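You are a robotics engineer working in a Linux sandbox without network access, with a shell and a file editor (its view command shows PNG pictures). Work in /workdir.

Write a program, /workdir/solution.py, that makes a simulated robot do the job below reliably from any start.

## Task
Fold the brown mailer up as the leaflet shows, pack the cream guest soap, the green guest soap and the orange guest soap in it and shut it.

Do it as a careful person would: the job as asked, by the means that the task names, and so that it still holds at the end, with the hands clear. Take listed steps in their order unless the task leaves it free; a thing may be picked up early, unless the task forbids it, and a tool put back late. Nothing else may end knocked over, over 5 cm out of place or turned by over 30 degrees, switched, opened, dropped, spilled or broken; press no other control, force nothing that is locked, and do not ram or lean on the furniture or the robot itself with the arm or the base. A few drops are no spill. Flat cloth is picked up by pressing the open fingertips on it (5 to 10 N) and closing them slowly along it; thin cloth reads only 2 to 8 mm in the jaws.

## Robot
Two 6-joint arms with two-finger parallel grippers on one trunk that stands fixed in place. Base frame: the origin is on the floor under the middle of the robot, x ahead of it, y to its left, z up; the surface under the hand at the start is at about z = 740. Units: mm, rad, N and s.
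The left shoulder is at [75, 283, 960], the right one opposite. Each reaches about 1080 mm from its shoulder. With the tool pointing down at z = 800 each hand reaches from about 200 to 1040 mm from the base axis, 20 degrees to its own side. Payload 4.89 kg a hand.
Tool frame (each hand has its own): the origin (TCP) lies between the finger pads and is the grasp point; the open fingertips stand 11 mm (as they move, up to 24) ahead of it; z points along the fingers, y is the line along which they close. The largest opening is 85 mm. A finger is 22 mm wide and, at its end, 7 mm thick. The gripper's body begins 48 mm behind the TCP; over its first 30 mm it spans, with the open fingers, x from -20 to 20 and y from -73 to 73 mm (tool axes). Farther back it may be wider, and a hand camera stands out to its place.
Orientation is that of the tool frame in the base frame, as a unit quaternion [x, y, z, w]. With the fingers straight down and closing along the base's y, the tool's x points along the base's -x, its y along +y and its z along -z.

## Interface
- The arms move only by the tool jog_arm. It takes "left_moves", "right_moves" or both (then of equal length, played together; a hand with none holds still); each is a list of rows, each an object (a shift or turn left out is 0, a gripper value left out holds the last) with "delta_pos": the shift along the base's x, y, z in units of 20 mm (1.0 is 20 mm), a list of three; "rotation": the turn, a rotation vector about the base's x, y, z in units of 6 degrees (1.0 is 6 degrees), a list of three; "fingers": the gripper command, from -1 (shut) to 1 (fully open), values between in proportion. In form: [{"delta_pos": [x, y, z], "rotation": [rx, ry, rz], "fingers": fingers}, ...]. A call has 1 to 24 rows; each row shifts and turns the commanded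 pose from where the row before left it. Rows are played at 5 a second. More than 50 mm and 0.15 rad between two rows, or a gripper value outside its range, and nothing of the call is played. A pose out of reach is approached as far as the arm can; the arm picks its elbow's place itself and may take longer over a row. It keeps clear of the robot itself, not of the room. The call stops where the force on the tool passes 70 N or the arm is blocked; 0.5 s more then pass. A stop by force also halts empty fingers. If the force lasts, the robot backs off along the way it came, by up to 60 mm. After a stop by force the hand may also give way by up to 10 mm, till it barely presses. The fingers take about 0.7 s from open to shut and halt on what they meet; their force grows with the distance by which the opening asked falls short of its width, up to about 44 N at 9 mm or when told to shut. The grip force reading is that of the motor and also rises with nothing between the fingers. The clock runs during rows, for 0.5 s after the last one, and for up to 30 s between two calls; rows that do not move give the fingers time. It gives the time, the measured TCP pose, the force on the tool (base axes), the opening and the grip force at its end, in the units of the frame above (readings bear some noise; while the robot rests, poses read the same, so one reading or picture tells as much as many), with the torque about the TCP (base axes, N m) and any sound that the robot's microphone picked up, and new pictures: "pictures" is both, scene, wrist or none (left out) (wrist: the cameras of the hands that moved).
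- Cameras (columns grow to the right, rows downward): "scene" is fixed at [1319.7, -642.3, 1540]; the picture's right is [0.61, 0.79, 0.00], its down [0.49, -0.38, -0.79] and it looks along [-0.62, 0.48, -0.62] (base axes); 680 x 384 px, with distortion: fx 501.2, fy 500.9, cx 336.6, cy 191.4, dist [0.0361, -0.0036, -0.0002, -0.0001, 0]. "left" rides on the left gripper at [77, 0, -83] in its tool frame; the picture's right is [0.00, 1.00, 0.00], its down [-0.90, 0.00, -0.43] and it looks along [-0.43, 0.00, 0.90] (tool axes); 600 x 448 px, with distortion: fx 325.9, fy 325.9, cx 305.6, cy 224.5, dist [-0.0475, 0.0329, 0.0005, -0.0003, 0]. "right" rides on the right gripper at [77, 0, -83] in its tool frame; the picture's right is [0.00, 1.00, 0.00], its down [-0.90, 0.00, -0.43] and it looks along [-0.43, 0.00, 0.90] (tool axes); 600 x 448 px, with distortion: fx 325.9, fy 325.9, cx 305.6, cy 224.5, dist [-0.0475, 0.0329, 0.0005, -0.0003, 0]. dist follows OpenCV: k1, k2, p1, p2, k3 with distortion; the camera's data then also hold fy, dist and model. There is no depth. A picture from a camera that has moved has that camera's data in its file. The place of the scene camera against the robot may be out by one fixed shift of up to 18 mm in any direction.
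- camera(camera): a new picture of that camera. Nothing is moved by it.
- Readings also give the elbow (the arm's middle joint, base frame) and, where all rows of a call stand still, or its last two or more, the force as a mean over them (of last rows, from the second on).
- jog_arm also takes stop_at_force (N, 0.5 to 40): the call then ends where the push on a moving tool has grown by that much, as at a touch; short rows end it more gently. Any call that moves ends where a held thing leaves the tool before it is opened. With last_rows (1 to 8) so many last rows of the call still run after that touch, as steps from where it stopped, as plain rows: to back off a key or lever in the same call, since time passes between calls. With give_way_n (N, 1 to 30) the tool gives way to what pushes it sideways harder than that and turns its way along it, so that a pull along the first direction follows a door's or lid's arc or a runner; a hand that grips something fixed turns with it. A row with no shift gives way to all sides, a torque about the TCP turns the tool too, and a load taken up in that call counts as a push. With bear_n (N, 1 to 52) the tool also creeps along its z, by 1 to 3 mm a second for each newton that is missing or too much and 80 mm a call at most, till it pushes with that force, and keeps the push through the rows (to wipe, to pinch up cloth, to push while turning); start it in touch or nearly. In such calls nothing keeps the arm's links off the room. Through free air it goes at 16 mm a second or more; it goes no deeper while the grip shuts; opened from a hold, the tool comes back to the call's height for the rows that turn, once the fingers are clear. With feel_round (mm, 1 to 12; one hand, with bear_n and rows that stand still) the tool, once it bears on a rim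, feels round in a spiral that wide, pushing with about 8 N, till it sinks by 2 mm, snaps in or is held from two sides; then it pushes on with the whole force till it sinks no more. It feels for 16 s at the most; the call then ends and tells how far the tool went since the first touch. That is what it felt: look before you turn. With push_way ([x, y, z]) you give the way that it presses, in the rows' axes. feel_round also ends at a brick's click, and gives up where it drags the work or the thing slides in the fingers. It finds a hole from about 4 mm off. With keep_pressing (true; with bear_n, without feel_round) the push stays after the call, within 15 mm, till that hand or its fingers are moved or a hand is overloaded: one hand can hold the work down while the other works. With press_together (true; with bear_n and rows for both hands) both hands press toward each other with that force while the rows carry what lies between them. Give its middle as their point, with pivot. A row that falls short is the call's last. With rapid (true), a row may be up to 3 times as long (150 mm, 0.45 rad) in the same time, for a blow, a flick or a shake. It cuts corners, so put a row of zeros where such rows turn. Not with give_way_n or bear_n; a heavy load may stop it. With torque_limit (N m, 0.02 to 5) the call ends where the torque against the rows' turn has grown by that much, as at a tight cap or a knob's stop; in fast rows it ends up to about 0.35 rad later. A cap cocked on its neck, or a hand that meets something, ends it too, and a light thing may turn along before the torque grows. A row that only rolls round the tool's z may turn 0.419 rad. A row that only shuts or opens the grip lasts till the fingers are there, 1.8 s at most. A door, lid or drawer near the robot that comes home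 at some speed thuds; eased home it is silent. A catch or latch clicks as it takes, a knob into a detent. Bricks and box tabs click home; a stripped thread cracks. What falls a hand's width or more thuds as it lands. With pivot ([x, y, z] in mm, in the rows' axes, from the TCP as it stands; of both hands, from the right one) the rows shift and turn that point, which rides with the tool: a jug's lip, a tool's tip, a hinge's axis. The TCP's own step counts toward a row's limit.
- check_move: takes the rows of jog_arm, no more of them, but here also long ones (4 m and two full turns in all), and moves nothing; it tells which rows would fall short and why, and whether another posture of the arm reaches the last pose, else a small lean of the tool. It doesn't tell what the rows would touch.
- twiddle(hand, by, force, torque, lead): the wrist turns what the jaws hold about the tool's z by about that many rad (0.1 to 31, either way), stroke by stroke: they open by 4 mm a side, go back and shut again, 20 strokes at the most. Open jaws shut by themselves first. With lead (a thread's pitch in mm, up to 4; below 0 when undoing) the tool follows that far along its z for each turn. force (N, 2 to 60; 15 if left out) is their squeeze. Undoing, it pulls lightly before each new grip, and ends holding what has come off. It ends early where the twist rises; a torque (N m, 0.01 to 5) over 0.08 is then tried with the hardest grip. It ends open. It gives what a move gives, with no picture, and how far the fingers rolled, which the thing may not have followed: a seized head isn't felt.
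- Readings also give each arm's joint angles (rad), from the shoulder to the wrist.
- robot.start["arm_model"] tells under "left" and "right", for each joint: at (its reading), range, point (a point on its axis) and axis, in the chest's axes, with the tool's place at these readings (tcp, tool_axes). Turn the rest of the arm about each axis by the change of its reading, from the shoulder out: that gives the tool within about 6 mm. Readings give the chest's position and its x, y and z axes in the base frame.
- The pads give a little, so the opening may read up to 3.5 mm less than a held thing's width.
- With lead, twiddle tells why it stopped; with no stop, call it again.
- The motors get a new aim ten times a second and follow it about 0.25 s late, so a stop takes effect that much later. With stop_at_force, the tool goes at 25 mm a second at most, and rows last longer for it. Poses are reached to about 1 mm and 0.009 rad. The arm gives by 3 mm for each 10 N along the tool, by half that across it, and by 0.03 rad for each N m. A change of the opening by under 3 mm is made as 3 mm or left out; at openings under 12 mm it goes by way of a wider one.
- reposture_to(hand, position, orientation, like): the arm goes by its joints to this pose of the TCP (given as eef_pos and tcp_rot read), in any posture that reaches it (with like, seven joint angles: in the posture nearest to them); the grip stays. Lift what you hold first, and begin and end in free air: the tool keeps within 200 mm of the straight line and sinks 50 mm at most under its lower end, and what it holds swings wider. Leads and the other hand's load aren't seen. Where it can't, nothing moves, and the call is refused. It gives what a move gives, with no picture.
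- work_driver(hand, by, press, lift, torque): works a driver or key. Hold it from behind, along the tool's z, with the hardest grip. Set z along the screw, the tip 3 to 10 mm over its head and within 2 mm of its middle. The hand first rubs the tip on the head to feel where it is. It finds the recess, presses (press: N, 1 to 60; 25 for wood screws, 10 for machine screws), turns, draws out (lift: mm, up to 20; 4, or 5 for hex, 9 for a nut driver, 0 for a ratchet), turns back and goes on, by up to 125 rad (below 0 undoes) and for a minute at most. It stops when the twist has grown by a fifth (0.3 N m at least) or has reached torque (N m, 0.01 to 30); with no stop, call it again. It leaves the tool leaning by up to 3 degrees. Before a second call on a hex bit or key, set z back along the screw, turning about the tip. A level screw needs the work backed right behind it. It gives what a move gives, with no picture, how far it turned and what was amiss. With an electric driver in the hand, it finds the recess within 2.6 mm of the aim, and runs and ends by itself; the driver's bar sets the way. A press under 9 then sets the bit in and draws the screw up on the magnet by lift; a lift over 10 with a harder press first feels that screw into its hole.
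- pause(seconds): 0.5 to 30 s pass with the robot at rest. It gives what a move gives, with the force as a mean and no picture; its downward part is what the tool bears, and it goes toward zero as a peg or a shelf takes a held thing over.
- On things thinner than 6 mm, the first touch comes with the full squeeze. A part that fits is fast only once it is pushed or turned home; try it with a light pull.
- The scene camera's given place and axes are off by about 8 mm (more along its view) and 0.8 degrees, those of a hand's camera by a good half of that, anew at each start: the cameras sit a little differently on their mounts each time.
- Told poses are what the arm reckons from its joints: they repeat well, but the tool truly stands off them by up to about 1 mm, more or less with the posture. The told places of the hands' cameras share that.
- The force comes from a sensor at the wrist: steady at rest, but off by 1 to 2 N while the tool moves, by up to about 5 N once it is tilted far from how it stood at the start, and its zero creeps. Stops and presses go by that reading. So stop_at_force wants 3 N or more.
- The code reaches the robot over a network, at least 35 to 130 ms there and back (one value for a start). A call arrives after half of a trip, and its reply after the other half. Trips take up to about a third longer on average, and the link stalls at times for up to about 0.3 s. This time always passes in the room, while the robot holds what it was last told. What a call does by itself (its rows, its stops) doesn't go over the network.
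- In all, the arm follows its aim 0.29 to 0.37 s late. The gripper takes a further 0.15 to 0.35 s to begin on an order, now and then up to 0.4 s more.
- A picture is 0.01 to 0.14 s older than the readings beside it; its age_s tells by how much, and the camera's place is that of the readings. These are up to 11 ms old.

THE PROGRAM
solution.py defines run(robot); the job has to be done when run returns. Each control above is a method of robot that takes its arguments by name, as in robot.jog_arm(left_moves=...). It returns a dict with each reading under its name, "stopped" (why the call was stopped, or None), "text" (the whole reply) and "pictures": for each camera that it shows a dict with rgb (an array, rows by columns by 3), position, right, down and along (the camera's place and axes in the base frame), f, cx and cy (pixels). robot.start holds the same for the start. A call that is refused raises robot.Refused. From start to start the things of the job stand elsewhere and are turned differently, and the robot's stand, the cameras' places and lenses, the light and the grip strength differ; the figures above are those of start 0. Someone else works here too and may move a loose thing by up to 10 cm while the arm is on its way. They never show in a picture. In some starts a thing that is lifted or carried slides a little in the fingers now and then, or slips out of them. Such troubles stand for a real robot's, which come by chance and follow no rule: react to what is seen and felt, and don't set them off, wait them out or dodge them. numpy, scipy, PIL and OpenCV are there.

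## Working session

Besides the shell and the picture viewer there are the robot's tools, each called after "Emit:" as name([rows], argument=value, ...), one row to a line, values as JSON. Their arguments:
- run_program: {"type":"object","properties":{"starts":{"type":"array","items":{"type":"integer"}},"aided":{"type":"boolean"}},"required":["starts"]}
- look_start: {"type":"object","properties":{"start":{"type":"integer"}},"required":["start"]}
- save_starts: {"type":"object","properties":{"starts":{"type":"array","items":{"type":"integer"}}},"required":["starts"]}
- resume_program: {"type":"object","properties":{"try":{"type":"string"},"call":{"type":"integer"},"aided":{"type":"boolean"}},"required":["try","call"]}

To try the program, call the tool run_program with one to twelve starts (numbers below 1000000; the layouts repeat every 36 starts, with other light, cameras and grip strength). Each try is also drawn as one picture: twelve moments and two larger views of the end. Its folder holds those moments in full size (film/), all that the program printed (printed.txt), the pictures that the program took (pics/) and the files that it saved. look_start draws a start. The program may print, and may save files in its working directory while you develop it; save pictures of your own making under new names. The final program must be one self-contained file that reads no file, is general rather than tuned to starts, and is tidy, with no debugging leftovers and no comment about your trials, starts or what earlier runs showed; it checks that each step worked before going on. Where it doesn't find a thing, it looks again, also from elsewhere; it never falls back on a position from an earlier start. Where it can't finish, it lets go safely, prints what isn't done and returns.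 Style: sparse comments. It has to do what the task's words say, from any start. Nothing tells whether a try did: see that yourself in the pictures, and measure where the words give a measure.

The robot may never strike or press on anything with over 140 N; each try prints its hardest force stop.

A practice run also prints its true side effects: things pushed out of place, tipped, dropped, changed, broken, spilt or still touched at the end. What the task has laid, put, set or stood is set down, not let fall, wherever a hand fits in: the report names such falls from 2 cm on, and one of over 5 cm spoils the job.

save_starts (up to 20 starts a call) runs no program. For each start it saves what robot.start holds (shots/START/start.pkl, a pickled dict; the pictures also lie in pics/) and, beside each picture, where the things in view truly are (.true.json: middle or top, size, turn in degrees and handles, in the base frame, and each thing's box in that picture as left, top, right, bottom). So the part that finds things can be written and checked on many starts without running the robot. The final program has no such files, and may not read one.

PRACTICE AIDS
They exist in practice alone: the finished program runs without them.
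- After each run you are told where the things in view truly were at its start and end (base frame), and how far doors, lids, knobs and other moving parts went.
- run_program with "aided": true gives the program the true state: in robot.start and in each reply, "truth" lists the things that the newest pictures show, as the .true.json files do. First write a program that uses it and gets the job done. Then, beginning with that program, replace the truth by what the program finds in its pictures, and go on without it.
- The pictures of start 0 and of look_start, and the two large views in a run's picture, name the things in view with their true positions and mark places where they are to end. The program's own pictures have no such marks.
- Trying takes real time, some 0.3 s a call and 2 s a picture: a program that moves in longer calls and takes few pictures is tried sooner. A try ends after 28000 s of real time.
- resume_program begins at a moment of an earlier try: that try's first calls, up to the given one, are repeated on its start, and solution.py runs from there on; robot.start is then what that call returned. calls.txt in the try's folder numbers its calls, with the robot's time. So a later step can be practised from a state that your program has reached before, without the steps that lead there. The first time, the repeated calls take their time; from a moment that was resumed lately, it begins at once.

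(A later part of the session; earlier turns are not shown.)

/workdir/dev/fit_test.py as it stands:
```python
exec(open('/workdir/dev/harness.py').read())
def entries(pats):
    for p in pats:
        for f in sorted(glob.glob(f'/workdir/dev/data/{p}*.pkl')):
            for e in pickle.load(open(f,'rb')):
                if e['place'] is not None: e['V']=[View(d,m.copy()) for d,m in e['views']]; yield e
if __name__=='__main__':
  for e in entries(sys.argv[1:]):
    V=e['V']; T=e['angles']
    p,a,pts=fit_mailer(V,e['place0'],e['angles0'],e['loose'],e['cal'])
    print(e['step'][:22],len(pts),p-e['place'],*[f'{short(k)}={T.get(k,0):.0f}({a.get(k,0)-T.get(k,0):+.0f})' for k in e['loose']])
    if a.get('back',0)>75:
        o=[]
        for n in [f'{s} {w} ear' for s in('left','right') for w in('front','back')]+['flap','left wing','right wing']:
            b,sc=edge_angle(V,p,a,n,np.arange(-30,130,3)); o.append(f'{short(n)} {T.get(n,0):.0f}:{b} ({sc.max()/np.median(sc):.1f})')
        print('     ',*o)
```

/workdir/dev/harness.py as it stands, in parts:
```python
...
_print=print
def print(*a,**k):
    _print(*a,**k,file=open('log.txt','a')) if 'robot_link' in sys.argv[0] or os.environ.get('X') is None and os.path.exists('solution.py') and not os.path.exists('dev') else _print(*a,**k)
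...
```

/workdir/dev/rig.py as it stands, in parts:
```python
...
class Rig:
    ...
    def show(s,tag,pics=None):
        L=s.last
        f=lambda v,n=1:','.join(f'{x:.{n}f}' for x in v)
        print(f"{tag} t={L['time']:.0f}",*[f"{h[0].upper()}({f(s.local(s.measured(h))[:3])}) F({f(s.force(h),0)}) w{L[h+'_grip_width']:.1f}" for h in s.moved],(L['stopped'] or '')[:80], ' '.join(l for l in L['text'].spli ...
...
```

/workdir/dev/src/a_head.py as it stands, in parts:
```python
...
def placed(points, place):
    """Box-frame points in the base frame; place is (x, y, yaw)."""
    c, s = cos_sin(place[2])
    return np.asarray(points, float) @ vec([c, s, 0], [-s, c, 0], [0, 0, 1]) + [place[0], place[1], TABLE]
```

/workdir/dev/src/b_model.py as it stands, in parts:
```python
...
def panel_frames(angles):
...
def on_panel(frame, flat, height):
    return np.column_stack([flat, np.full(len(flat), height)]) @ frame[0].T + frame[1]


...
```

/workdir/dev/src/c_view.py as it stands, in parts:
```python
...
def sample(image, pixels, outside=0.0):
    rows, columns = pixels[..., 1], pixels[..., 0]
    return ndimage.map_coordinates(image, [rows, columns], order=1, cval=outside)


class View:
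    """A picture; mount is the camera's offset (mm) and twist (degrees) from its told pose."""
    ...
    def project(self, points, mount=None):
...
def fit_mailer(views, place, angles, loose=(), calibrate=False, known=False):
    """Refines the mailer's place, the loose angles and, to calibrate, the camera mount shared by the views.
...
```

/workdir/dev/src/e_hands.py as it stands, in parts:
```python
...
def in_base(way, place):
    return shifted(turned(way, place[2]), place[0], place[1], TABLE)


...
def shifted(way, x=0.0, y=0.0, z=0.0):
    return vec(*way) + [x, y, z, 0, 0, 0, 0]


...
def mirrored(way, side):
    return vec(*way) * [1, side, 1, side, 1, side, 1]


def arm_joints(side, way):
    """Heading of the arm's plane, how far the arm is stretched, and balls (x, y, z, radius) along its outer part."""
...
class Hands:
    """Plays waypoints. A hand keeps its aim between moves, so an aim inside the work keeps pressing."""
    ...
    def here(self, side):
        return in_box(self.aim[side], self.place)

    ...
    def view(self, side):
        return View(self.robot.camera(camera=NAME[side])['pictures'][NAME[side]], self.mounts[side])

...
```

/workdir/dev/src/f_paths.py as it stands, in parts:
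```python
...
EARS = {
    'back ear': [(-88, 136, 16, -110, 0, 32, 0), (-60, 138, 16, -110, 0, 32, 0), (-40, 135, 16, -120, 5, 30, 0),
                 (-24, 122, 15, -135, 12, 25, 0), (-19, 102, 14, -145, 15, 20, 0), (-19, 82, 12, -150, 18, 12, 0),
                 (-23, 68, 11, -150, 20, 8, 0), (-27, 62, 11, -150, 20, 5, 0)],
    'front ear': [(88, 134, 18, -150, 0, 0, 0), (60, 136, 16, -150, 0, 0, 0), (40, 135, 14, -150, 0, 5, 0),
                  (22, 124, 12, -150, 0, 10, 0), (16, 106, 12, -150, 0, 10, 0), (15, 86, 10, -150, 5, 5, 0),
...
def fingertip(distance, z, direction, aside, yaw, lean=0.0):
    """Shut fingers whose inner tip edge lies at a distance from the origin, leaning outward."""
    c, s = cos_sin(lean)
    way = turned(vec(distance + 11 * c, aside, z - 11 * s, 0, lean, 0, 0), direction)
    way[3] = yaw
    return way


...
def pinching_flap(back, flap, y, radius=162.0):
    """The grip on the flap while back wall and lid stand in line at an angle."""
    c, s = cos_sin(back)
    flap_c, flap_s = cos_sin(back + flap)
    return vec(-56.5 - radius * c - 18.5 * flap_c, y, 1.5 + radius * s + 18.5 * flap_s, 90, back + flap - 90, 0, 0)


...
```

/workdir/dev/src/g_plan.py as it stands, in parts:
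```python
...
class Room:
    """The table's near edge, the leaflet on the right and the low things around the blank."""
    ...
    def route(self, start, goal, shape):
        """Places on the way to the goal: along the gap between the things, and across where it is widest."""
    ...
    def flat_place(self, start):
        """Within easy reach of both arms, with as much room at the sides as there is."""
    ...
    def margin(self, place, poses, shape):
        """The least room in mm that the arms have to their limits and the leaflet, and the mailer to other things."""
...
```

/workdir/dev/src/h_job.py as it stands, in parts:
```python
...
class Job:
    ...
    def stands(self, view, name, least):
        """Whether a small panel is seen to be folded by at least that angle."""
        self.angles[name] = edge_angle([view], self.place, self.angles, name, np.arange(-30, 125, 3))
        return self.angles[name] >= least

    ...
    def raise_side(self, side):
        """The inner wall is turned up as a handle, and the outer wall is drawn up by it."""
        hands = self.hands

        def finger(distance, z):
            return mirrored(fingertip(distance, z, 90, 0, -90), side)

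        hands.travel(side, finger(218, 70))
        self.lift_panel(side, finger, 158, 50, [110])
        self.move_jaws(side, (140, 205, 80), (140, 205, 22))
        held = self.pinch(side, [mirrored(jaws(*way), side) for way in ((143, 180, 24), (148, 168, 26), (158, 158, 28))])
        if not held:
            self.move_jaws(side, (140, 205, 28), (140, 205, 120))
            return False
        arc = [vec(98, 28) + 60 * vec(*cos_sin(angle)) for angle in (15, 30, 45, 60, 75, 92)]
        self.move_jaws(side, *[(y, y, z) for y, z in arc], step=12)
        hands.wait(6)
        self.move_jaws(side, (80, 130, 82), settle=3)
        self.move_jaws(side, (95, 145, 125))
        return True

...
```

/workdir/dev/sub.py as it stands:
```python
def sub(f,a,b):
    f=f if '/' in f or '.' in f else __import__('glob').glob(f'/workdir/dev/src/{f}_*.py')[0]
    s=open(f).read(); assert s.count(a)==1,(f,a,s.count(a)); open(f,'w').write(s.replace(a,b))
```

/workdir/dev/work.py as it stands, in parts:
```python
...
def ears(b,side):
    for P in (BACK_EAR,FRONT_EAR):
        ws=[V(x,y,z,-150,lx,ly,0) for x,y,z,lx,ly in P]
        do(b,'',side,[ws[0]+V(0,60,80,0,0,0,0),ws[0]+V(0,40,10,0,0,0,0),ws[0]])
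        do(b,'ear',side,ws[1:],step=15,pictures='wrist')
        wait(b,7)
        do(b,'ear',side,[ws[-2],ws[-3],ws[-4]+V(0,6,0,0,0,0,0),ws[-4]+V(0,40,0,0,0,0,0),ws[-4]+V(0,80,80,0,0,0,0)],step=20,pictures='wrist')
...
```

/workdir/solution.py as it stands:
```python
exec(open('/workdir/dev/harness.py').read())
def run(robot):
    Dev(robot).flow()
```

```bash
cd /workdir; cat > dev/ear_dump.py <<'E'
exec(open('/workdir/dev/fit_test.py').read().split("if __name__")[0])
out=[]
for e in entries(['17984026','17984038','179840595','179840597']):
    st=e['step']
    if not (st.startswith('fold_ears') or st.startswith('square') or st.startswith('fold_wing') or st.startswith('make_room')) or len(e['V'])<2: continue
    p,a,pts=fit_mailer(e['V'],e['place0'],e['angles0'],e['loose'])
    out.append(dict(step=st,views=e['views'],p=p,a=a,T=e['angles'],P=e['place']))
pickle.dump(out,open('/workdir/dev/ears.pkl','wb')); _print(len(out))
E
time dev/py dev/ear_dump.py
cat > dev/ear_view.py <<'E'
exec(open('/workdir/dev/fit_test.py').read().split("if __name__")[0])
D=pickle.load(open('/workdir/dev/ears.pkl','rb'))
ims=[]
for i in map(int,sys.argv[1:]):
    e=D[i]; v=View(*e['views'][0]); im=np.asarray(v.data['rgb'])
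    c=v.project(placed([0,0,30],e['p'])).astype(int)
    im=im[max(c[1]-130,0):,max(c[0]-200,0):][:230,:400]; ims.append(cv2.resize(im,None,fx=2,fy=2,interpolation=cv2.INTER_CUBIC))
cv2.imwrite('/workdir/dev/out.png',np.vstack([np.hstack(ims[i:i+2]) for i in range(0,len(ims),2)])[...,::-1])
E
python3 - <<'E'
import pickle
D=pickle.load(open('/workdir/dev/ears.pkl','rb'))
print(' '.join(f"{i}:{e['step'][:9]}{e['step'][-3:]}" for i,e in enumerate(D)))
E
```

```text
95
0:square_bal[] 1:make_roomm[] 2:fold_ears-1] 3:make_roomm[] 4:fold_ears[1] 5:square_bal[] 6:make_roomm[] 7:fold_ears-1] 8:fold_ears[1] 9:square_bal[] 10:make_roomm[] 11:fold_ears-1] 12:fold_ears[1] 13:square_bal[] 14:make_roomm[] 15:fold_ears-1] 16:square_bal[] 17:make_roomm[] 18:fold_ears-1] 19:make_roomm[] 20:fold_ears[1] 21:fold_wing[1] 22:fold_wing-1] 23:square_bal[] 24:make_roomm[] 25:fold_ears-1] 26:fold_ears[1] 27:fold_wing[1] 28:fold_wing-1] 29:square_bal[] 30:make_roomm[] 31:fold_ears-1] 32:make_roomm[] 33:fold_ears[1] 34:fold_wing[1] 35:fold_wing-1] 36:square_bal[] 37:make_roomm[] 38:fold_ears-1] 39:make_roomm[] 40:fold_ears[1] 41:make_roomm[] 42:fold_wing[1] 43:fold_wing-1] 44:square_bal[] 45:make_roomm[] 46:fold_ears-1] 47:make_roomm[] 48:fold_ears[1] 49:fold_wing[1] 50:fold_wing-1] 51:square_bal[] 52:make_roomm[] 53:fold_ears-1] 54:fold_ears-1] 55:fold_ears-1] 56:fold_ears-1] 57:square_bal[] 58:make_roomm[] 59:fold_ears-1] 60:make_roomm[] 61:fold_ears[1] 62:fold_wing[1] 63:fold_wing-1] 64:square_bal[] 65:make_roomm[] 66:fold_ears-1] 67:fold_ears-1] 68:make_roomm[] 69:fold_ears[1] 70:make_roomm[] 71:fold_wing[1] 72:fold_wing-1] 73:square_bal[] 74:make_roomm[] 75:fold_ears-1] 76:make_roomm[] 77:fold_ears[1] 78:fold_wing[1] 79:fold_wing-1] 80:square_bal[] 81:make_roomm[] 82:fold_ears-1] 83:make_roomm[]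 84:fold_ears[1] 85:make_roomm[] 86:fold_wing[1] 87:fold_wing-1] 88:square_bal[] 89:make_roomm[] 90:fold_ears-1] 91:make_roomm[] 92:fold_ears[1] 93:fold_wing[1] 94:fold_wing-1]
real	0m24.051s
user	0m22.780s
sys	0m0.962s
```

```bash
cd /workdir; dev/py dev/ear_view.py 53 66 40 49
```

```text
(no output)
```

View /workdir/dev/out.png

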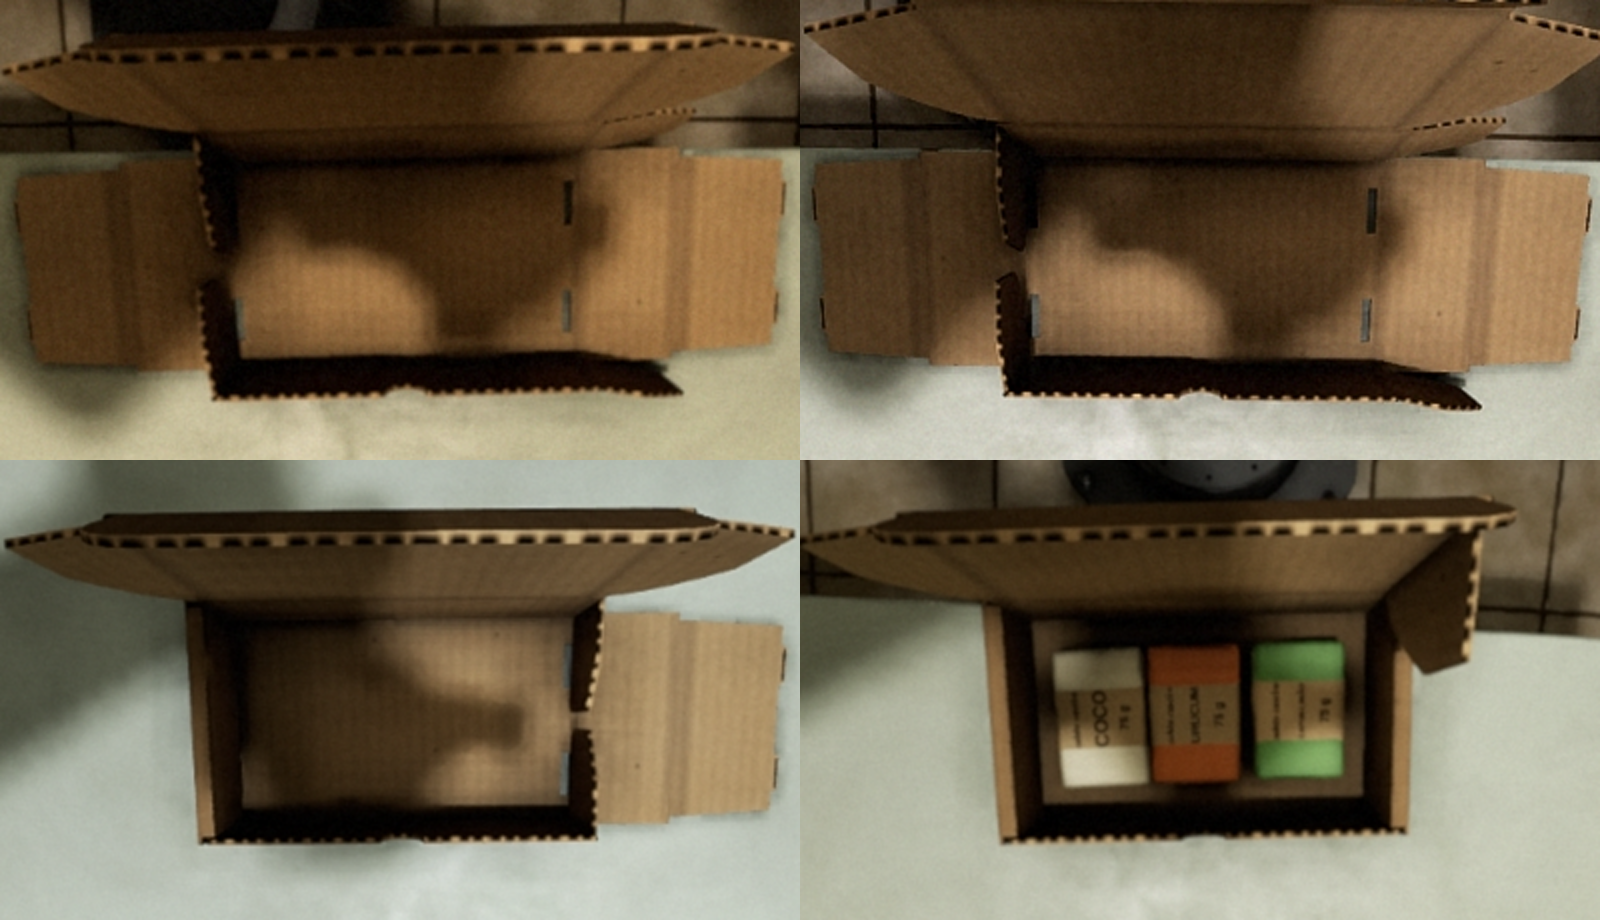

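```bash
cd /workdir; cat > dev/ear_test.py <<'E'
exec(open('/workdir/dev/fit_test.py').read().split("if __name__")[0])
D=pickle.load(open('/workdir/dev/ears.pkl','rb'))
def edge_angle2(view, place, angles, name, candidates):
    flat = rim(PANELS[name][3], 0.7)[0]
    scores = []
    for angle in candidates:
        frame = panel_frames({**angles, name: angle})[name]
        heights=on_panel(frame, flat, 0)[:,2]
        top = flat[heights > heights.max() - 14]
        crease, axis = PANELS[name][1:3]
        top = top[np.abs((top - crease) @ [axis[1], axis[0]]) > 8]
        line = sample(view.grey, view.project(placed([on_panel(frame, top, h) for h in (0,1.5,3)], place)))
        ripple = np.abs(line - ndimage.gaussian_filter1d(line, 4, axis=1))
        scores.append(np.median(ripple,1).max())
    return candidates[np.argmax(scores)],np.array(scores)
C=np.arange(-30,125,3); bad=0; n=0; E=[]
for i,e in enumerate(D):
    v=View(*e['views'][0]); T=e['T']
    for name in [f'{s} {w}' for s in ('left','right') for w in ('front ear','back ear','wing')]:
        if 'ear' in name and T.get(name.split()[0]+' outer wall',0)>20: continue
        b,sc=edge_angle2(v,e['p'],e['a'],name,C); t=T.get(name,0); n+=1
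        hi,lo=sc[C>=70].max(),sc[C<70].max(); E.append((name.split()[-1],t>60,hi/lo,b-t))
        if abs(b-t)>12: _print(i,e['step'],name,round(t),b,f'{hi:.3f} {lo:.3f}')
for k in ('ear','wing'):
  for f in (0,1):
    r=np.array([x[2:] for x in E if x[0]==k and x[1]==f]); _print(k,f,len(r),'ratio',np.percentile(r[:,0],[0,5,50,95,100]).round(2).tolist(),'err',np.percentile(r[:,1],[0,5,50,95,100]))
E
time dev/py dev/ear_test.py
```

```text
0 square_back_wall[] right back ear -12 111 0.047 0.030
1 make_room[] left wing -6 93 0.096 0.043
1 make_room[] right back ear -12 108 0.054 0.046
1 make_room[] right wing 0 39 0.034 0.063
5 square_back_wall[] left back ear -12 12 0.014 0.015
5 square_back_wall[] right back ear -12 114 0.039 0.023
6 make_room[] left wing -1 39 0.044 0.066
6 make_room[] right wing 0 36 0.035 0.043
9 square_back_wall[] right back ear -16 108 0.046 0.040
10 make_room[] left wing -9 72 0.044 0.039
10 make_room[] right back ear -16 123 0.026 0.020
13 square_back_wall[] left back ear -12 105 0.030 0.026
13 square_back_wall[] right back ear -12 120 0.051 0.030
14 make_room[] right back ear -12 114 0.047 0.038
14 make_room[] right wing 0 42 0.031 0.085
16 square_back_wall[] right back ear -10 114 0.049 0.043
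17 make_room[] left wing 0 93 0.067 0.035
17 make_room[] right back ear -10 114 0.054 0.037
17 make_room[] right wing 0 48 0.064 0.092
23 square_back_wall[] right back ear -11 111 0.034 0.026
24 make_room[] left wing -1 39 0.039 0.065
24 make_room[] right back ear -11 111 0.021 0.018
29 square_back_wall[] right back ear -13 117 0.062 0.030
30 make_room[] left wing -4 75 0.056 0.054
30 make_room[] right back ear -13 120 0.032 0.029
30 make_room[] right wing 0 84 0.057 0.045
36 square_back_wall[] left back ear -12 108 0.024 0.023
36 square_back_wall[] right back ear -12 111 0.047 0.032
37 make_room[] left wing -1 42 0.036 0.052
37 make_room[] right wing 0 60 0.038 0.076
44 square_back_wall[] right back ear -11 111 0.045 0.034
45 make_room[] left wing -1 42 0.087 0.126
45 make_room[] right wing 0 45 0.049 0.049
51 square_back_wall[] right back ear -11 114 0.044 0.029
52 make_room[] left back ear -11 18 0.028 0.029
52 make_room[] left wing -1 39 0.041 0.064
52 make_room[] right back ear -11 114 0.041 0.034
52 make_room[] right wing 0 63 0.091 0.092
57 square_back_wall[] right back ear -14 114 0.035 0.031
58 make_room[] left wing -4 93 0.069 0.029
58 make_room[] right back ear -14 111 0.048 0.034
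58 make_room[] right wing 0 81 0.061 0.057
60 make_room[] left front ear -12 3 0.047 0.097
64 square_back_wall[] left back ear -12 15 0.023 0.035
64 square_back_wall[] right back ear -12 111 0.066 0.042
65 make_room[] left wing -1 45 0.056 0.056
65 make_room[] right back ear -12 111 0.062 0.048
65 make_room[] right wing 0 45 0.052 0.095
73 square_back_wall[] right back ear -12 117 0.050 0.035
74 make_room[] right back ear -12 120 0.040 0.026
74 make_room[] right wing 0 45 0.038 0.066
80 square_back_wall[] left back ear -12 12 0.015 0.026
80 square_back_wall[] right back ear -12 117 0.045 0.042
81 make_room[] left wing -1 69 0.068 0.068
81 make_room[] right back ear -12 12 0.052 0.062
81 make_room[] right wing 0 72 0.070 0.068
88 square_back_wall[] right back ear -11 111 0.047 0.037
89 make_room[] left wing -1 84 0.063 0.045
89 make_room[] right back ear -11 117 0.042 0.040
89 make_room[] right wing 0 108 0.056 0.033
ear 0 178 ratio [0.14, 0.17, 0.33, 1.45, 2.1] err [-11.   -3.1   0.8 126.4 139.4]
ear 1 64 ratio [4.01, 4.57, 12.38, 21.16, 22.54] err [-2.6 -2.1  0.3  1.7  3.8]
wing 0 160 ratio [0.11, 0.14, 0.26, 1.05, 2.4] err [ -9.1  -0.6   0.7  79.6 107.9]
wing 1 30 ratio [1.91, 2.23, 4.9, 18.3, 20.29] err [-1.3 -0.6  1.1  2.2  3.5]
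real	0m11.225s
user	0m11.094s
sys	0m0.217s
```

```bash
cd /workdir; sed -i 's/E.append((name.split()\[-1\],t>60,hi\/lo,b-t))/E.append((name.split()[-1],t>60,hi,hi\/np.median(sc)))/; s/if abs(b-t)>12: _print/if 0: _print/; s/round(2).tolist/round(3).tolist/' dev/ear_test.py; dev/py dev/ear_test.py
```

```text
ear 0 178 ratio [0.014, 0.019, 0.035, 0.056, 0.071] err [1.4 1.6 2.4 3.7 4.8]
ear 1 64 ratio [0.117, 0.133, 0.174, 0.242, 0.274] err [ 6.2  7.3 19.5 29.6 33.9]
wing 0 160 ratio [0.026, 0.03, 0.048, 0.103, 0.148] err [ 1.1  1.2  2.1  4.  11.1]
wing 1 30 ratio [0.174, 0.212, 0.277, 0.382, 0.395] err [  6.    6.3  16.3 113.9 143.9]
```

```bash
cd /workdir; cat dev/sub.py; python3 - <<'E'
import sys; sys.path.insert(0,'dev')
from sub import sub
s=open('dev/src/c_view.py').read()
i=s.index('\n\ndef edge_angle')
s=s[:i]+'''
def edge_angle(view, place, angles, name):
    """The angle at which an upright panel's top edge lies on the dashes of the fluting; 0 if none show."""
    crease, axis, outline = PANELS[name][1:]
    flat = rim(outline, 0.7)[0]
    flat = flat[np.abs((flat - crease) @ [axis[1], axis[0]]) > 8]
    ripples = {0: 0.075}
    for angle in range(-29, 125, 3):
        frame = panel_frames({**angles, name: angle})[name]
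        heights = on_panel(frame, flat, 0)[:, 2]
        top = flat[heights > heights.max() - 14]
        lines = sample(view.grey, view.project(placed([on_panel(frame, top, h) for h in (0, CARD / 2, CARD)], place)))
        ripples[angle] = np.median(np.abs(lines - ndimage.gaussian_filter1d(lines, 4, axis=1)), 1).max()
    return max(ripples, key=ripples.get)
'''
open('dev/src/c_view.py','w').write(s)
sub('h',"edge_angle([view], self.place, self.angles, name, np.arange(-30, 125, 3))","edge_angle(view, self.place, self.angles, name)")
E
cat > dev/ear_test.py <<'E'
exec(open('/workdir/dev/fit_test.py').read().split("if __name__")[0])
D=pickle.load(open('/workdir/dev/ears.pkl','rb')); n=0
for i,e in enumerate(D):
    v=View(*e['views'][0]); T=e['T']
    for name in [f'{s} {w}' for s in ('left','right') for w in ('front ear','back ear','wing')]:
        if 'ear' in name and T.get(name.split()[0]+' outer wall',0)>20: continue
        b=edge_angle(v,e['p'],e['a'],name); t=T.get(name,0); n+=1
        if (b>=70)!=(t>=70): _print(i,e['step'],name,round(t),b)
_print(n)
E
dev/py dev/ear_test.py; ls -d /workdir/*/ | head; ls runs 2>/dev/null | tail -3; cat dev/lg.sh; cat dev/dry.py
```

```text
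def sub(f,a,b):
    f=f if '/' in f or '.' in f else __import__('glob').glob(f'/workdir/dev/src/{f}_*.py')[0]
    s=open(f).read(); assert s.count(a)==1,(f,a,s.count(a)); open(f,'w').write(s.replace(a,b))
1 make_room[] left wing -6 100
27 fold_wing[1] right wing -1 124
432
/workdir/dev/
/workdir/pics/
/workdir/runs/
/workdir/shots/
/workdir/start0/
/workdir/v/
061_start59
061_start69
061_start71
#!/bin/bash
# compact log: steps, failures, large errors
for r in "$@"; do echo "== $r"; python3 - $r <<'P'
import sys,re
o=''
for l in open(f'/workdir/runs/{sys.argv[1]}/log.txt'):
    l=l.rstrip()
    m=re.match(r'(\w+)\[(.*)\] -> (\w+) #(\d+)',l)
    if m: o+=f" {m[1][:12]}{m[2].replace(chr(39),'')}{'' if m[3]=='True' else '!FAIL'}#{m[4]}"; continue
    m=re.match(r'\s+#(\d+) (\w+) moved \[(.*?)\] err \[(.*?)\](.*)',l)
    if m:
        mv,er=[list(map(float,x.split())) for x in (m[3],m[4])]; an=[x for x in re.findall(r'\w+=-?\d+\([-+]\d+\)',m[5]) if abs(int(re.search(r'\((.*)\)',x)[1]))>7]
        if m[2]!='True' or max(map(abs,er[:2]))>3 or abs(er[2])>1.5 or an or max(map(abs,mv[:2]))>19 or abs(mv[2])>4: o+=f'\n   #{m[1]} {m[2]} moved {mv} err {er} {" ".join(an)}\n'
        continue
    m=re.match(r'\s+(cream|green|orange) (\d+) (\S+) \[.*\] err \[(.*)\] z=(\d+)',l)
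    if m:
        e=list(map(float,m[4].split())); d=max(map(abs,e[:2])); o+=f" ({m[1][0]}{m[2]}:{m[3]}{'x' if d>20 else '' if d<4 else f' e{d:.0f}'})"; continue
    if l.startswith('TAG'): o+=l[4:]; continue
    o+='\n'+l[:150]+'\n'
print(re.sub(r'\n+','\n',o))
P
done
import sys; sys.path.insert(0,'/workdir/dev')
import kin, model as M
exec(open('/workdir/dev/harness.py').read())
L=pickle.load(open('/workdir/dev/layouts.pkl','rb'))
SO={}
def find_soap(v,c,*a): return 1,SO[c]
class Fake:
    start=dict(left_eef_pos=[632,349,1025],left_tcp_rot=[0,1,0,0],right_eef_pos=[626,-137,1073],right_tcp_rot=[0,1,0,0],left_grip_width=85,right_grip_width=85)
def arm(side,w):
    P,R=tool_pose(w); R=R.as_matrix(); A=kin.ik(NAME[side],P,R); z=R[:,2]
    c=kin.caps(A)+[(P-95*z,P-55*z,40),(P-83*z+77*R[:,0],P-100*z+60*R[:,0],28)]
    A['pts']=np.vstack([kin.segpts(a,b) for a,b,r in c]); A['r']=np.repeat([r for a,b,r in c],12); return A
class DryHands(Hands):
    def width(s,side): return 9.2
    def wait(s,t): pass
    def view(s,side): return None
    def hold(s,side,way,force,push=(0,0)): s.go(**{NAME[side]:[shifted(way,z=14),way]})
    def play(s,todo,carrying,options):
        for i in range(max(map(len,todo.values()))):
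            for side,ws in todo.items(): s.aim[side]=ws[i]
            s.job.check(list(todo)); s.job.rows+=1
        s.clicks+=1; return True
class Dry(Job):
    rows=0
    def __init__(s,k):
        super().__init__(Fake); s.hands=DryHands(Fake); s.hands.job=s; s.l=l=L[k]; s.worst={}; s.pl=[]; s.k=k; s.step=''
        s.hands.place=vec(*l['m'],0); s.hands.aim={LEFT:vec(632,349,1140,0,0,0,85),RIGHT:vec(626,-137,1140,0,0,0,85)}
        C=l['C']; tray=np.vstack([np.linspace(C[a],C[b],40) for a,b in((0,1),(1,3),(3,2),(2,0))])
        leaf=np.vstack([np.linspace(l['leaf']+[-d,0],l['leaf']+[-d,-250],80) for d in range(0,190,20)])
        s.room=Room(l['m'][0]-430,np.vstack([tray,leaf]),s.place)
    def refit(s,*a,**k): return True
    def spot_soap(s,colour,near): s.view_from(LEFT,in_box(within_reach(vec(max(near[0]-20,330),min(near[1],480),TABLE+300,0,0,0,85)),s.place)); return SO[colour]
    def holding_soap(s): return True
    def stands(s,v,name,least): s.angles[name]=88; return True
    def pinch(s,side,ways): s.hands.go(**{NAME[side]:ways}); return True
    def note(s,what,v,info=''):
        k=(s.step,what)
        if v<s.worst.get(k,(1e9,))[0]: s.worst[k]=(v,info)
    def check(s,sides):
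        h=s.hands; A={side:arm(side,h.aim[side]) for side in NAME}
        d=np.linalg.norm(A[1]['pts'][:,None]-A[-1]['pts'][None],axis=2)-A[1]['r'][:,None]-A[-1]['r'][None]
        i,j=np.unravel_index(d.argmin(),d.shape)
        s.note('arms',d.min(),f'{i//12},{j//12} L{h.here(1).round()} R{h.here(-1).round()}')
        for side in sides:
            w=h.aim[side]; hd,st,_=arm_joints(side,w); n=NAME[side][0]; info=n+str(h.here(side).round())
            s.note('reach',817-st,info); s.note('near',st-118,info); s.note('wrist',175-abs(w[3]-hd),info)
            if side==RIGHT:
                p=A[side]['pts']; lf=s.l['leaf']; tent=np.vstack([np.linspace((f,0),(-124,265),40) for f in(0,-190)])+[lf[0],TABLE]
                s.note('leaflet',(np.hypot(cKDTree(tent).query(p[:,[0,2]])[0],np.maximum(p[:,1]-lf[1],0))-A[side]['r']).min(),info)
            if s.tall and s.angles.get('back',0)>40 and h.here(side)[2]<260:
                P=np.vstack(list(M.placed(h.here(side)).values()))[::3]; F=panel_frames(s.angles)
                for nm in ('lid','flap','left wing','right wing'):
                    g=np.array(PANELS[nm][3],float); c=g.mean(0); q=np.vstack([c+(rim(g,8)[0]-c)*f for f in(1,.75,.5,.25)])
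                    s.note('touch '+nm,cKDTree(on_panel(F[nm],q,1.5)).query(P,distance_upper_bound=50)[0].min(),info)
    def do(s,name,*a):
        s.step=name+(str(a[0]) if len(a)==1 else ''); return getattr(s,name)(*a)
LIM={'arms':22,'reach':8,'near':15,'wrist':2.5,'leaflet':22}
def dry(k,flow,tall=False):
    j=Dry(k); j.tall=tall; flow(j); return j
def report(ks,flow,tall=False):
    W={}
    for k in ks:
        j=dry(k,flow,tall)
        for key,(v,info) in j.worst.items(): W.setdefault(key,[]).append((v,k,info))
    for key,v in W.items():
        v.sort(); bad=[x[1] for x in v if x[0]<LIM.get(key[1],8)]
        if bad: print(*key,round(v[0][0]),v[0][2],'starts',bad if len(bad)<len(ks) else 'all')
    print('rows',j.rows)
def flow(j):
    j.step='calib'; j.look(RIGHT,ways=ROUND)
    if 'late' in sys.argv: j.hands.park(1); j.hands.park(-1); j.angles.update(back=88,flap=25)
    for s in () if 'late' in sys.argv else ('bring_blank','raise_back_wall','raise_front_wall','square_back_wall'): j.do(s)
    for side in (RIGHT,LEFT):
        j.do('make_room',side_poses(side),WALLED_SHAPE); j.pl.append(j.place[:2]-[j.room.edge,0]); 'late' in sys.argv or (j.do('fold_ears',side), j.do('fold_side',side))
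    j.angles.update(lid=1); j.do('make_room',last_poses(),BOX_SHAPE); 'places' in sys.argv and print(j.k,*j.pl,j.place[:2]-[j.room.edge,0],end=' | ')
    l=j.l; d=vec(np.cos(l['a']),np.sin(l['a'])); n=vec(d[1],-d[0]); j.last_seen=dict.fromkeys(SOAPS,j.room.tray)
    for c,o,sl in zip(SOAPS,(-74,0,74) if j.k%2 else (74,0,-74),SLOTS):
        SO[c]=vec(*(l['tray']+o*n),np.degrees(l['a'])); j.do('pack',c,sl)
    j.hands.park(LEFT)
    j.do('fold_wing',LEFT); j.do('fold_wing',RIGHT); j.do('shut_lid')
if __name__=='__main__':
    np.set_printoptions(precision=0)
    ks=[int(a) for a in sys.argv[1:] if a.isdigit()] or range(36)
    report(ks,flow,'tall' in sys.argv)
```

```bash
cd /workdir; sed -i 's/range(-29, 125, 3)/range(-29, 110, 3)/' dev/src/c_view.py; python3 - <<'E'
import pickle,numpy as np
np.set_printoptions(precision=0,suppress=True,linewidth=200)
L=pickle.load(open('/workdir/dev/layouts.pkl','rb'))
for k in range(36):
    l=L[k]; C=np.array(l['C']); print(k,'m',np.array(l['m']),'leaf',l['leaf']-l['m'],'tray x',np.array([C[:,0].min(),C[:,0].max()])-l['m'][0],'ymin',C[C[:,1].argmin()]-l['m'])
E
cat runs/061_start50/log.txt | head -20 | cut -c1-200; ls shots/14 shots/14/pics
```

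```text
0 m [790. -60.] leaf [-208. -212.] tray x [-261.  -17.] ymin [-245.  264.]
1 m [740. -60.] leaf [-222. -218.] tray x [-43. 201.] ymin [113. 236.]
2 m [ 890. -160.] leaf [-156. -240.] tray x [-179.   35.] ymin [-73. 260.]
3 m [790. -60.] leaf [-152. -216.] tray x [-115.  145.] ymin [-55. 246.]
4 m [ 840. -260.] leaf [-210. -216.] tray x [-100.  132.] ymin [ -2. 239.]
5 m [740. -60.] leaf [-190. -218.] tray x [-121.   11.] ymin [ -1. 259.]
6 m [ 790. -210.] leaf [-154. -224.] tray x [-40. 194.] ymin [ 98. 266.]
7 m [ 790. -110.] leaf [-164. -228.] tray x [-237.    7.] ymin [-150.  262.]
8 m [ 890. -210.] leaf [-192. -228.] tray x [-38.  88.] ymin [ 82. 278.]
9 m [ 740. -110.] leaf [-154. -228.] tray x [-22. 170.] ymin [ 57. 242.]
10 m [ 740. -110.] leaf [-170. -236.] tray x [-222.    4.] ymin [-121.  273.]
11 m [ 790. -160.] leaf [-214. -224.] tray x [-92. 159.] ymin [-66. 251.]
12 m [ 840. -260.] leaf [-190. -228.] tray x [-152.   80.] ymin [-150.  304.]
13 m [ 740. -110.] leaf [-228. -218.] tray x [-102.  146.] ymin [ 63. 278.]
14 m [ 790. -210.] leaf [-164. -214.] tray x [-240.  -24.] ymin [-135.  215.]
15 m [ 840. -110.] leaf [-210. -232.] tray x [-32. 210.] ymin [197. 293.]
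16 m [ 790. -210.] leaf [-174. -224.] tray x [-141.  116.] ymin [ 74. 217.]
17 m [ 790. -210.] leaf [-180. -224.] tray x [-237.    3.] ymin [-145.  248.]
18 m [ 790. -210.] leaf [-188. -210.] tray x [-149.   99.] ymin [-126.  293.]
19 m [ 840. -110.] leaf [-206. -220.] tray x [-34. 148.] ymin [ 81. 262.]
20 m [ 890. -210.] leaf [-190. -224.] tray x [-239.   21.] ymin [-186.  279.]
21 m [ 790. -110.] leaf [-214. -226.] tray x [-199.   -7.] ymin [-86. 276.]
22 m [740. -60.] leaf [-174. -222.] tray x [-103.   97.] ymin [  7. 250.]
23 m [ 840. -110.] leaf [-156. -222.] tray x [-42. 210.] ymin [130. 213.]
24 m [ 790. -110.] leaf [-168. -234.] tray x [-95. 111.] ymin [ 14. 269.]
25 m [ 740. -110.] leaf [-158. -214.] tray x [-226.   16.] ymin [-135.  256.]
26 m [ 743. -217.] leaf [-168. -220.] tray x [-234.   22.] ymin [-198.  287.]
27 m [790. -60.] leaf [-168. -224.] tray x [-191.  -43.] ymin [-71. 240.]
28 m [ 790. -260.] leaf [-174. -230.] tray x [-94. 152.] ymin [-75. 327.]
29 m [790. -60.] leaf [-158. -222.] tray x [-189.   69.] ymin [ 22. 230.]
30 m [ 890. -210.] leaf [-180. -232.] tray x [-126.   84.] ymin [-18. 238.]
31 m [ 840. -110.] leaf [-212. -222.] tray x [-231.    7.] ymin [-86. 279.]
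32 m [ 840. -210.] leaf [-154. -208.] tray x [-203.   53.] ymin [-166.  287.]
33 m [ 892. -267.] leaf [-162. -216.] tray x [-133.  121.] ymin [ 90. 316.]
34 m [ 890. -110.] leaf [-182. -226.] tray x [-74. 126.] ymin [ 16. 265.]
35 m [790. -60.] leaf [-222. -200.] tray x [-46. 214.] ymin [154. 194.]
TAG 1798405951_6806_473
  #9 True moved [2.2 4.4 0.1] err [-0.9 -0.6 -0.1] |  [-0.2 -0.2  2.2 -0.2  0.4  0.1]
  #12 True moved [0.9 0.6 0.1] err [-1.9 -0.8 -0.1] |  
survey[] -> True #12 t=21
  #15 True moved [1.9 0.8 0.1] err [-2.  -0.6 -0.2] |  
  #20 True moved [2.  0.6 0.2] err [-1.9 -0.4 -0.2] |  
  #46 True moved [14.  -3.7 -1. ] err [-0.7  0.1  0.3] flap=52(+1) |  [ 1.1 -2.8 10.6  0.1  0.4 -0.2]
bring_blank[] -> True #46 t=96
shots/14:
pics
start.pkl

shots/14/pics:
000_left.json
000_left.png
000_left.true.json
000_right.json
000_right.png
000_right.true.json
000_scene.json
000_scene.png
000_scene.true.json
```

View /workdir/shots/14/pics/000_scene.png

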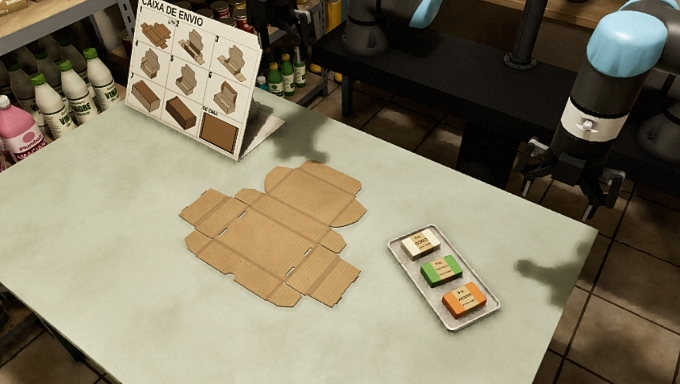

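```bash
cd /workdir; cat > dev/flat_test.py <<'E'
exec(open('/workdir/dev/harness.py').read())
np.set_printoptions(precision=0)
L=pickle.load(open('/workdir/dev/layouts.pkl','rb'))
def room(k):
    l=L[k]; C=l['C']; tray=np.vstack([np.linspace(C[a],C[b],40) for a,b in((0,1),(1,3),(3,2),(2,0))])
    leaf=np.vstack([np.linspace(l['leaf']+[-d,0],l['leaf']+[-d,-250],80) for d in range(0,190,20)])
    return Room(l['m'][0]-430,np.vstack([tray,leaf]),vec(*l['m'],0))
P=[(LEFT,w) for w in (BEFORE_BACK,BEHIND_FRONT,ON_SIDE,*ROUND[:2])]+[(RIGHT,mirrored(w,RIGHT)) for w in (pinching_flap(0,70,15),pinching_flap(10,55,15),pinching_flap(20,40,15),pinching_flap(114,10,15),fingertip(118,0,0,24,0),shifted(fingertip(118,130,0,24,0),y=-64),vec(-220,55,20,0,-10,0,0),ABOVE)]
if __name__=='__main__':
  for k in map(int,sys.argv[1:]) if sys.argv[1:] else range(36):
    r=room(k); g=r.flat_place(r.start); p=r.route(r.start,g,FLAT_SHAPE)[-1]
    _print(k,p[:2],p[:2]-r.start[:2],vec(*[min(r.margin(p,[q],()),99) for q in P]),vec(r.margin(p,[],FLAT_SHAPE)+12))
    if sys.argv[1:]:
        for x in range(520,int(r.start[0])+1,20):
            p=r.route(r.start,(x,r.start[1]+30),FLAT_SHAPE)[-1]; _print('   ',p[:2],vec(*[min(r.margin(p,[q],()),99) for q in P]),vec(r.margin(p,[],FLAT_SHAPE)+12))
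E
dev/py dev/flat_test.py; dev/py dev/flat_test.py 14
```

```text
0 [640. -31.] [-150.   29.] [99. 99. 99. 99. 99. 87. 99. 99. 23. 87. 99. 92. 53.] [28.]
1 [620. -30.] [-120.   30.] [99. 99. 99. 99. 99. 61. 72. 81. 40. 99. 99. 84. 69.] [57.]
2 [ 620. -130.] [-270.   30.] [99. 99. 99. 99. 99. 99. 99. 99. 81. 94. 99. 99. 99.] [59.]
3 [620. -30.] [-170.   30.] [99. 99. 99. 99. 99. 99. 99. 99. 40. 70. 99. 99. 69.] [35.]
4 [ 620. -230.] [-220.   30.] [89. 99. 99. 88. 79. 78. 65. 58. 99. 99. 99. 99. 99.] [35.]
5 [530. -30.] [-210.   30.] [99. 99. 99. 99. 99. 99. 99. 99. 99. 99. 99. 99. 99.] [37.]
6 [ 620. -180.] [-170.   30.] [99. 99. 99. 99. 99. 99. 99. 98. 98. 99. 99. 99. 99.] [43.]
7 [550. -80.] [-240.   30.] [99. 99. 99. 99. 99. 99. 99. 99. 99. 87. 99. 99. 99.] [37.]
8 [ 620. -180.] [-270.   30.] [99. 99. 99. 99. 99. 99. 99. 98. 98. 95. 99. 99. 99.] [47.]
9 [620. -80.] [-120.   30.] [99. 99. 99. 99. 99. 99. 99. 99. 62. 99. 99. 99. 91.] [47.]
10 [620. -80.] [-120.   30.] [99. 99. 99. 99. 99. 99. 99. 99. 62. 99. 99. 99. 91.] [32.]
11 [ 620. -130.] [-170.   30.] [99. 99. 99. 99. 99. 99. 99. 99. 81. 99. 99. 99. 99.] [43.]
12 [ 620. -230.] [-220.   30.] [89. 99. 99. 88. 79. 78. 65. 58. 99. 99. 99. 99. 99.] [47.]
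13 [620. -80.] [-120.   30.] [99. 99. 99. 99. 99. 64. 76. 84. 62. 99. 99. 84. 91.] [62.]
14 [ 520. -194.] [-270.   16.] [99. 99. 99. 99. 99. 34. 27. 25. 99. 70. 99. 99. 99.] [19.]
15 [620. -80.] [-220.   30.] [99. 99. 99. 99. 99. 99. 99. 99. 62. 93. 99. 99. 91.] [51.]
16 [ 620. -180.] [-170.   30.] [99. 99. 99. 99. 99. 99. 99. 98. 98. 99. 99. 99. 99.] [43.]
17 [ 540. -180.] [-250.   30.] [99. 99. 99. 99. 99. 60. 52. 49. 99. 99. 99. 99. 99.] [36.]
18 [ 620. -180.] [-170.   30.] [99. 99. 99. 99. 99. 99. 99. 98. 98. 99. 99. 99. 99.] [29.]
19 [620. -80.] [-220.   30.] [99. 99. 99. 99. 99. 99. 99. 99. 62. 85. 99. 99. 91.] [39.]
20 [ 620. -180.] [-270.   30.] [99. 99. 99. 99. 99. 99. 99. 98. 98. 92. 99. 99. 99.] [43.]
21 [620. -80.] [-170.   30.] [99. 99. 99. 99. 99. 99. 99. 99. 62. 99. 99. 99. 91.] [42.]
22 [620. -30.] [-120.   30.] [99. 99. 99. 99. 99. 94. 99. 99. 40. 99. 99. 99. 69.] [35.]
23 [620. -80.] [-220.   30.] [99. 99. 99. 99. 99. 99. 99. 99. 62. 73. 99. 99. 91.] [41.]
24 [620. -80.] [-170.   30.] [99. 99. 99. 99. 99. 99. 99. 99. 62. 97. 99. 99. 91.] [53.]
25 [520. -88.] [-220.   22.] [99. 99. 99. 99. 99. 99. 99. 99. 99. 83. 99. 99. 99.] [25.]
26 [ 620. -187.] [-123.   30.] [99. 99. 99. 99. 99. 99. 98. 92. 99. 99. 99. 99. 99.] [39.]
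27 [520. -42.] [-270.   18.] [99. 99. 99. 99. 99. 99. 99. 99. 99. 65. 99. 99. 99.] [31.]
28 [ 620. -230.] [-170.   30.] [89. 99. 99. 88. 79. 78. 65. 58. 99. 99. 99. 99. 99.] [49.]
29 [620. -30.] [-170.   30.] [99. 99. 99. 99. 99. 99. 99. 99. 40. 76. 99. 99. 69.] [41.]
30 [ 620. -180.] [-270.   30.] [99. 99. 99. 99. 99. 99. 99. 98. 98. 98. 99. 99. 99.] [51.]
31 [620. -80.] [-220.   30.] [99. 99. 99. 99. 99. 99. 99. 99. 62. 88. 99. 99. 91.] [41.]
32 [ 620. -180.] [-220.   30.] [99. 99. 99. 99. 99. 99. 99. 98. 98. 81. 99. 99. 99.] [27.]
33 [ 622. -237.] [-270.   30.] [83. 99. 99. 81. 73. 74. 61. 55. 99. 82. 99. 99. 99.] [35.]
34 [620. -80.] [-270.   30.] [99. 99. 99. 99. 99. 99. 99. 99. 62. 73. 99. 99. 91.] [45.]
35 [620. -24.] [-170.   36.] [99. 99. 99. 99. 99. 84. 99. 99. 37. 93. 99. 88. 66.] [25.]
14 [ 520. -194.] [-270.   16.] [99. 99. 99. 99. 99. 34. 27. 25. 99. 70. 99. 99. 99.] [19.]
    [ 520. -194.] [99. 99. 99. 99. 99. 34. 27. 25. 99. 70. 99. 99. 99.] [19.]
    [ 540. -200.] [99. 99. 99. 99. 99. 41. 33. 29. 99. 73. 99. 99. 99.] [13.]
    [ 560. -206.] [99. 99. 99. 99. 99. 50. 40. 36. 99. 76. 99. 99. 99.] [7.]
    [ 580. -209.] [99. 99. 99. 99. 99. 61. 51. 46. 99. 78. 99. 99. 99.] [4.]
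    [ 600. -209.] [99. 99. 99. 99. 99. 77. 65. 60. 99. 85. 99. 99. 99.] [4.]
    [ 620. -209.] [99. 99. 99. 99. 94. 92. 80. 74. 99. 89. 99. 99. 99.] [4.]
    [ 640. -209.] [84. 99. 99. 94. 83. 99. 96. 89. 88. 94. 99. 99. 99.] [4.]
    [ 660. -209.] [67. 99. 99. 84. 71. 99. 99. 99. 70. 96. 99. 99. 99.] [4.]
    [ 680. -209.] [49. 99. 99. 73. 59. 99. 99. 99. 51. 98. 99. 99. 82.] [4.]
    [ 700. -209.] [32. 99. 99. 63. 47. 99. 99. 99. 32. 98. 99. 99. 64.] [4.]
    [ 720. -231.] [ 4. 99. 99. 36. 20. 99. 99. 99. 19. 91. 96. 86. 51.] [26.]
    [ 740. -226.] [-11.  99.  99.  28.  11.  96.  99.  99.  -1.  81.  76.  75.  32.] [34.]
    [ 760. -189.] [-11.  99.  99.  42.  21.  85.  99.  99. -29.  52.  49.  87.   5.] [34.]
    [ 780. -180.] [-24.  99.  99.  37.  13.  77.  89.  98. -50.  30.  28.  88. -15.] [38.]
```

```bash
cd /workdir; ls runs/061_start50; sed -n 46,62p runs/061_start50/trace.txt | cut -c1-230; sed -n 50,58p runs/061_start50/calls.txt | cut -c1-420
```

```text
calls.txt
film
film.png
log.txt
pics
printed.txt
solution.py
trace.txt
53 jog t=116 l[0 74 6 -90 26 20] w0.0 F(-7 3 44) R[-218 15 25 90 -0 0] w2.7 F(3 0 1)  | flap=89 d=[ 0.7 -0.1 -0.3]
54 jog t=117 l[0 74 6 -90 26 21] w0.0 F(-7 1 44) R[-225 15 28 90 -22 0] w2.7 F(7 1 1)  | flap=64 lid=2 back=2 d=[ 0.7 -0.1 -0.3]
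55 jog t=118 l[0 74 6 -90 26 21] w0.0 F(-6 1 44) R[-225 15 28 90 -22 -0] w2.7 F(6 1 1)  | flap=63 lid=2 back=2 d=[ 0.7 -0.1 -0.3]
56 jog t=119 l[0 74 6 -90 26 21] w0.0 F(-6 1 44) R[-226 15 28 90 -22 -0] w2.7 F(7 2 1)  | flap=63 lid=2 back=2 d=[ 0.7 -0.1 -0.3]
57 jog t=120 l[0 74 6 -90 26 21] w0.0 F(-7 1 44) R[-226 16 28 90 -22 -0] w2.7 F(7 2 1)  | flap=63 lid=2 back=2 d=[ 0.7 -0.1 -0.3]
58 jog t=121 l[0 74 6 -90 26 21] w0.0 F(-7 1 45) R[-226 16 28 90 -22 -0] w2.7 F(6 1 2)  | flap=63 lid=2 back=2 d=[ 0.7 -0.1 -0.3]
59 jog t=122 l[0 74 6 -90 26 21] w0.0 F(-7 1 44) R[-226 16 28 90 -22 -0] w2.7 F(6 2 0)  | flap=63 lid=2 back=2 d=[ 0.7 -0.1 -0.3]
60 jog t=123 l[0 74 6 -90 26 21] w0.0 F(-7 1 44) R[-226 16 28 90 -22 -0] w2.7 F(6 3 0)  | flap=63 lid=2 back=2 d=[ 0.7 -0.1 -0.3]
61 jog t=124 l[0 74 6 -90 26 21] w0.0 F(-7 1 44) R[-226 16 28 90 -22 -0] w2.7 F(6 2 1)  | flap=63 lid=2 back=2 d=[ 0.7 -0.1 -0.3]
62 jog t=125 l[0 74 6 -90 26 21] w0.0 F(-7 1 45) R[-226 16 28 90 -22 -0] w2.7 F(6 1 1)  | flap=64 lid=2 back=2 d=[ 0.7 -0.1 -0.3]
63 jog t=126 l[0 74 6 -90 26 21] w0.0 F(-7 1 44) R[-226 16 28 90 -22 -0] w2.7 F(6 1 1)  | flap=64 lid=2 back=2 d=[ 0.7 -0.1 -0.3]
64 jog t=126 l[0 74 6 -90 26 21] w0.0 F(-7 1 44) R[-226 16 28 90 -22 -0] w2.7 F(6 3 1)  | flap=64 lid=2 back=2 d=[ 0.7 -0.1 -0.3]
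65 jog t=127 l[0 74 6 -90 25 21] w0.0 F(-6 1 44) R[-226 16 28 90 -22 -0] w2.7 F(6 3 1)  | flap=64 lid=2 back=2 d=[ 0.7 -0.1 -0.3]
66 jog t=128 l[0 74 6 -90 25 21] w0.0 F(-7 1 44) R[-226 16 28 90 -22 -0] w2.7 F(6 1 1)  | flap=64 lid=2 back=2 d=[ 0.7 -0.1 -0.3]
67 jog t=129 l[0 74 6 -90 25 21] w0.0 F(-7 1 45) R[-226 16 28 90 -22 -0] w2.7 F(5 1 1)  | flap=64 lid=2 back=2 d=[ 0.7 -0.1 -0.3]
68 jog t=130 l[0 74 6 -90 25 21] w0.0 F(-7 0 44) R[-226 16 28 90 -22 -0] w2.7 F(5 2 0)  | flap=64 lid=2 back=2 d=[ 0.7 -0.1 -0.3]
69 jog t=131 l[0 74 6 -90 25 21] w0.0 F(-6 0 44) R[-226 16 28 90 -22 -0] w2.7 F(6 2 1)  | flap=64 lid=2 back=2 d=[ 0.7 -0.1 -0.3]
50 107.5 s jog_arm
51 108.6 s jog_arm
52 113.2 s jog_arm
53 115.7 s jog_arm
54 117.2 s jog_arm
55 118.1 s jog_arm
56 119.1 s jog_arm
57 120.0 s jog_arm
58 120.9 s jog_arm
```

```bash
cd /workdir; cat > solution.py <<'E'
exec(open('/workdir/dev/harness.py').read())
def run(robot):
    h=Hands(robot); r=robot.start
    h.place=vec(534,-203,0)
    w=h.here(RIGHT); w[6]=0; h.aim[RIGHT]=in_base(w,h.place); _print(w)
    ways=[in_base(pinching_flap(b,f,15,164),h.place) for b,f in [(0,85),(0,80),(0,75),(0,70),(5,62),(10,55),(20,40),(30,35)]]
    for a,b in zip([h.aim[RIGHT]]+ways,ways):
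        r=robot.jog_arm(right_moves=[h.row(a,b)])
        _print(arm_joints(RIGHT,b)[:2],r['right_joint angles'],[(k,v) for k,v in r.items() if 'reach' in k],r['stopped'])
    _print([(j['range']) for j in robot.start['arm_model']['right']['joints']] if 'arm_model' in robot.start else '')
E
```

```text
(no output)
```

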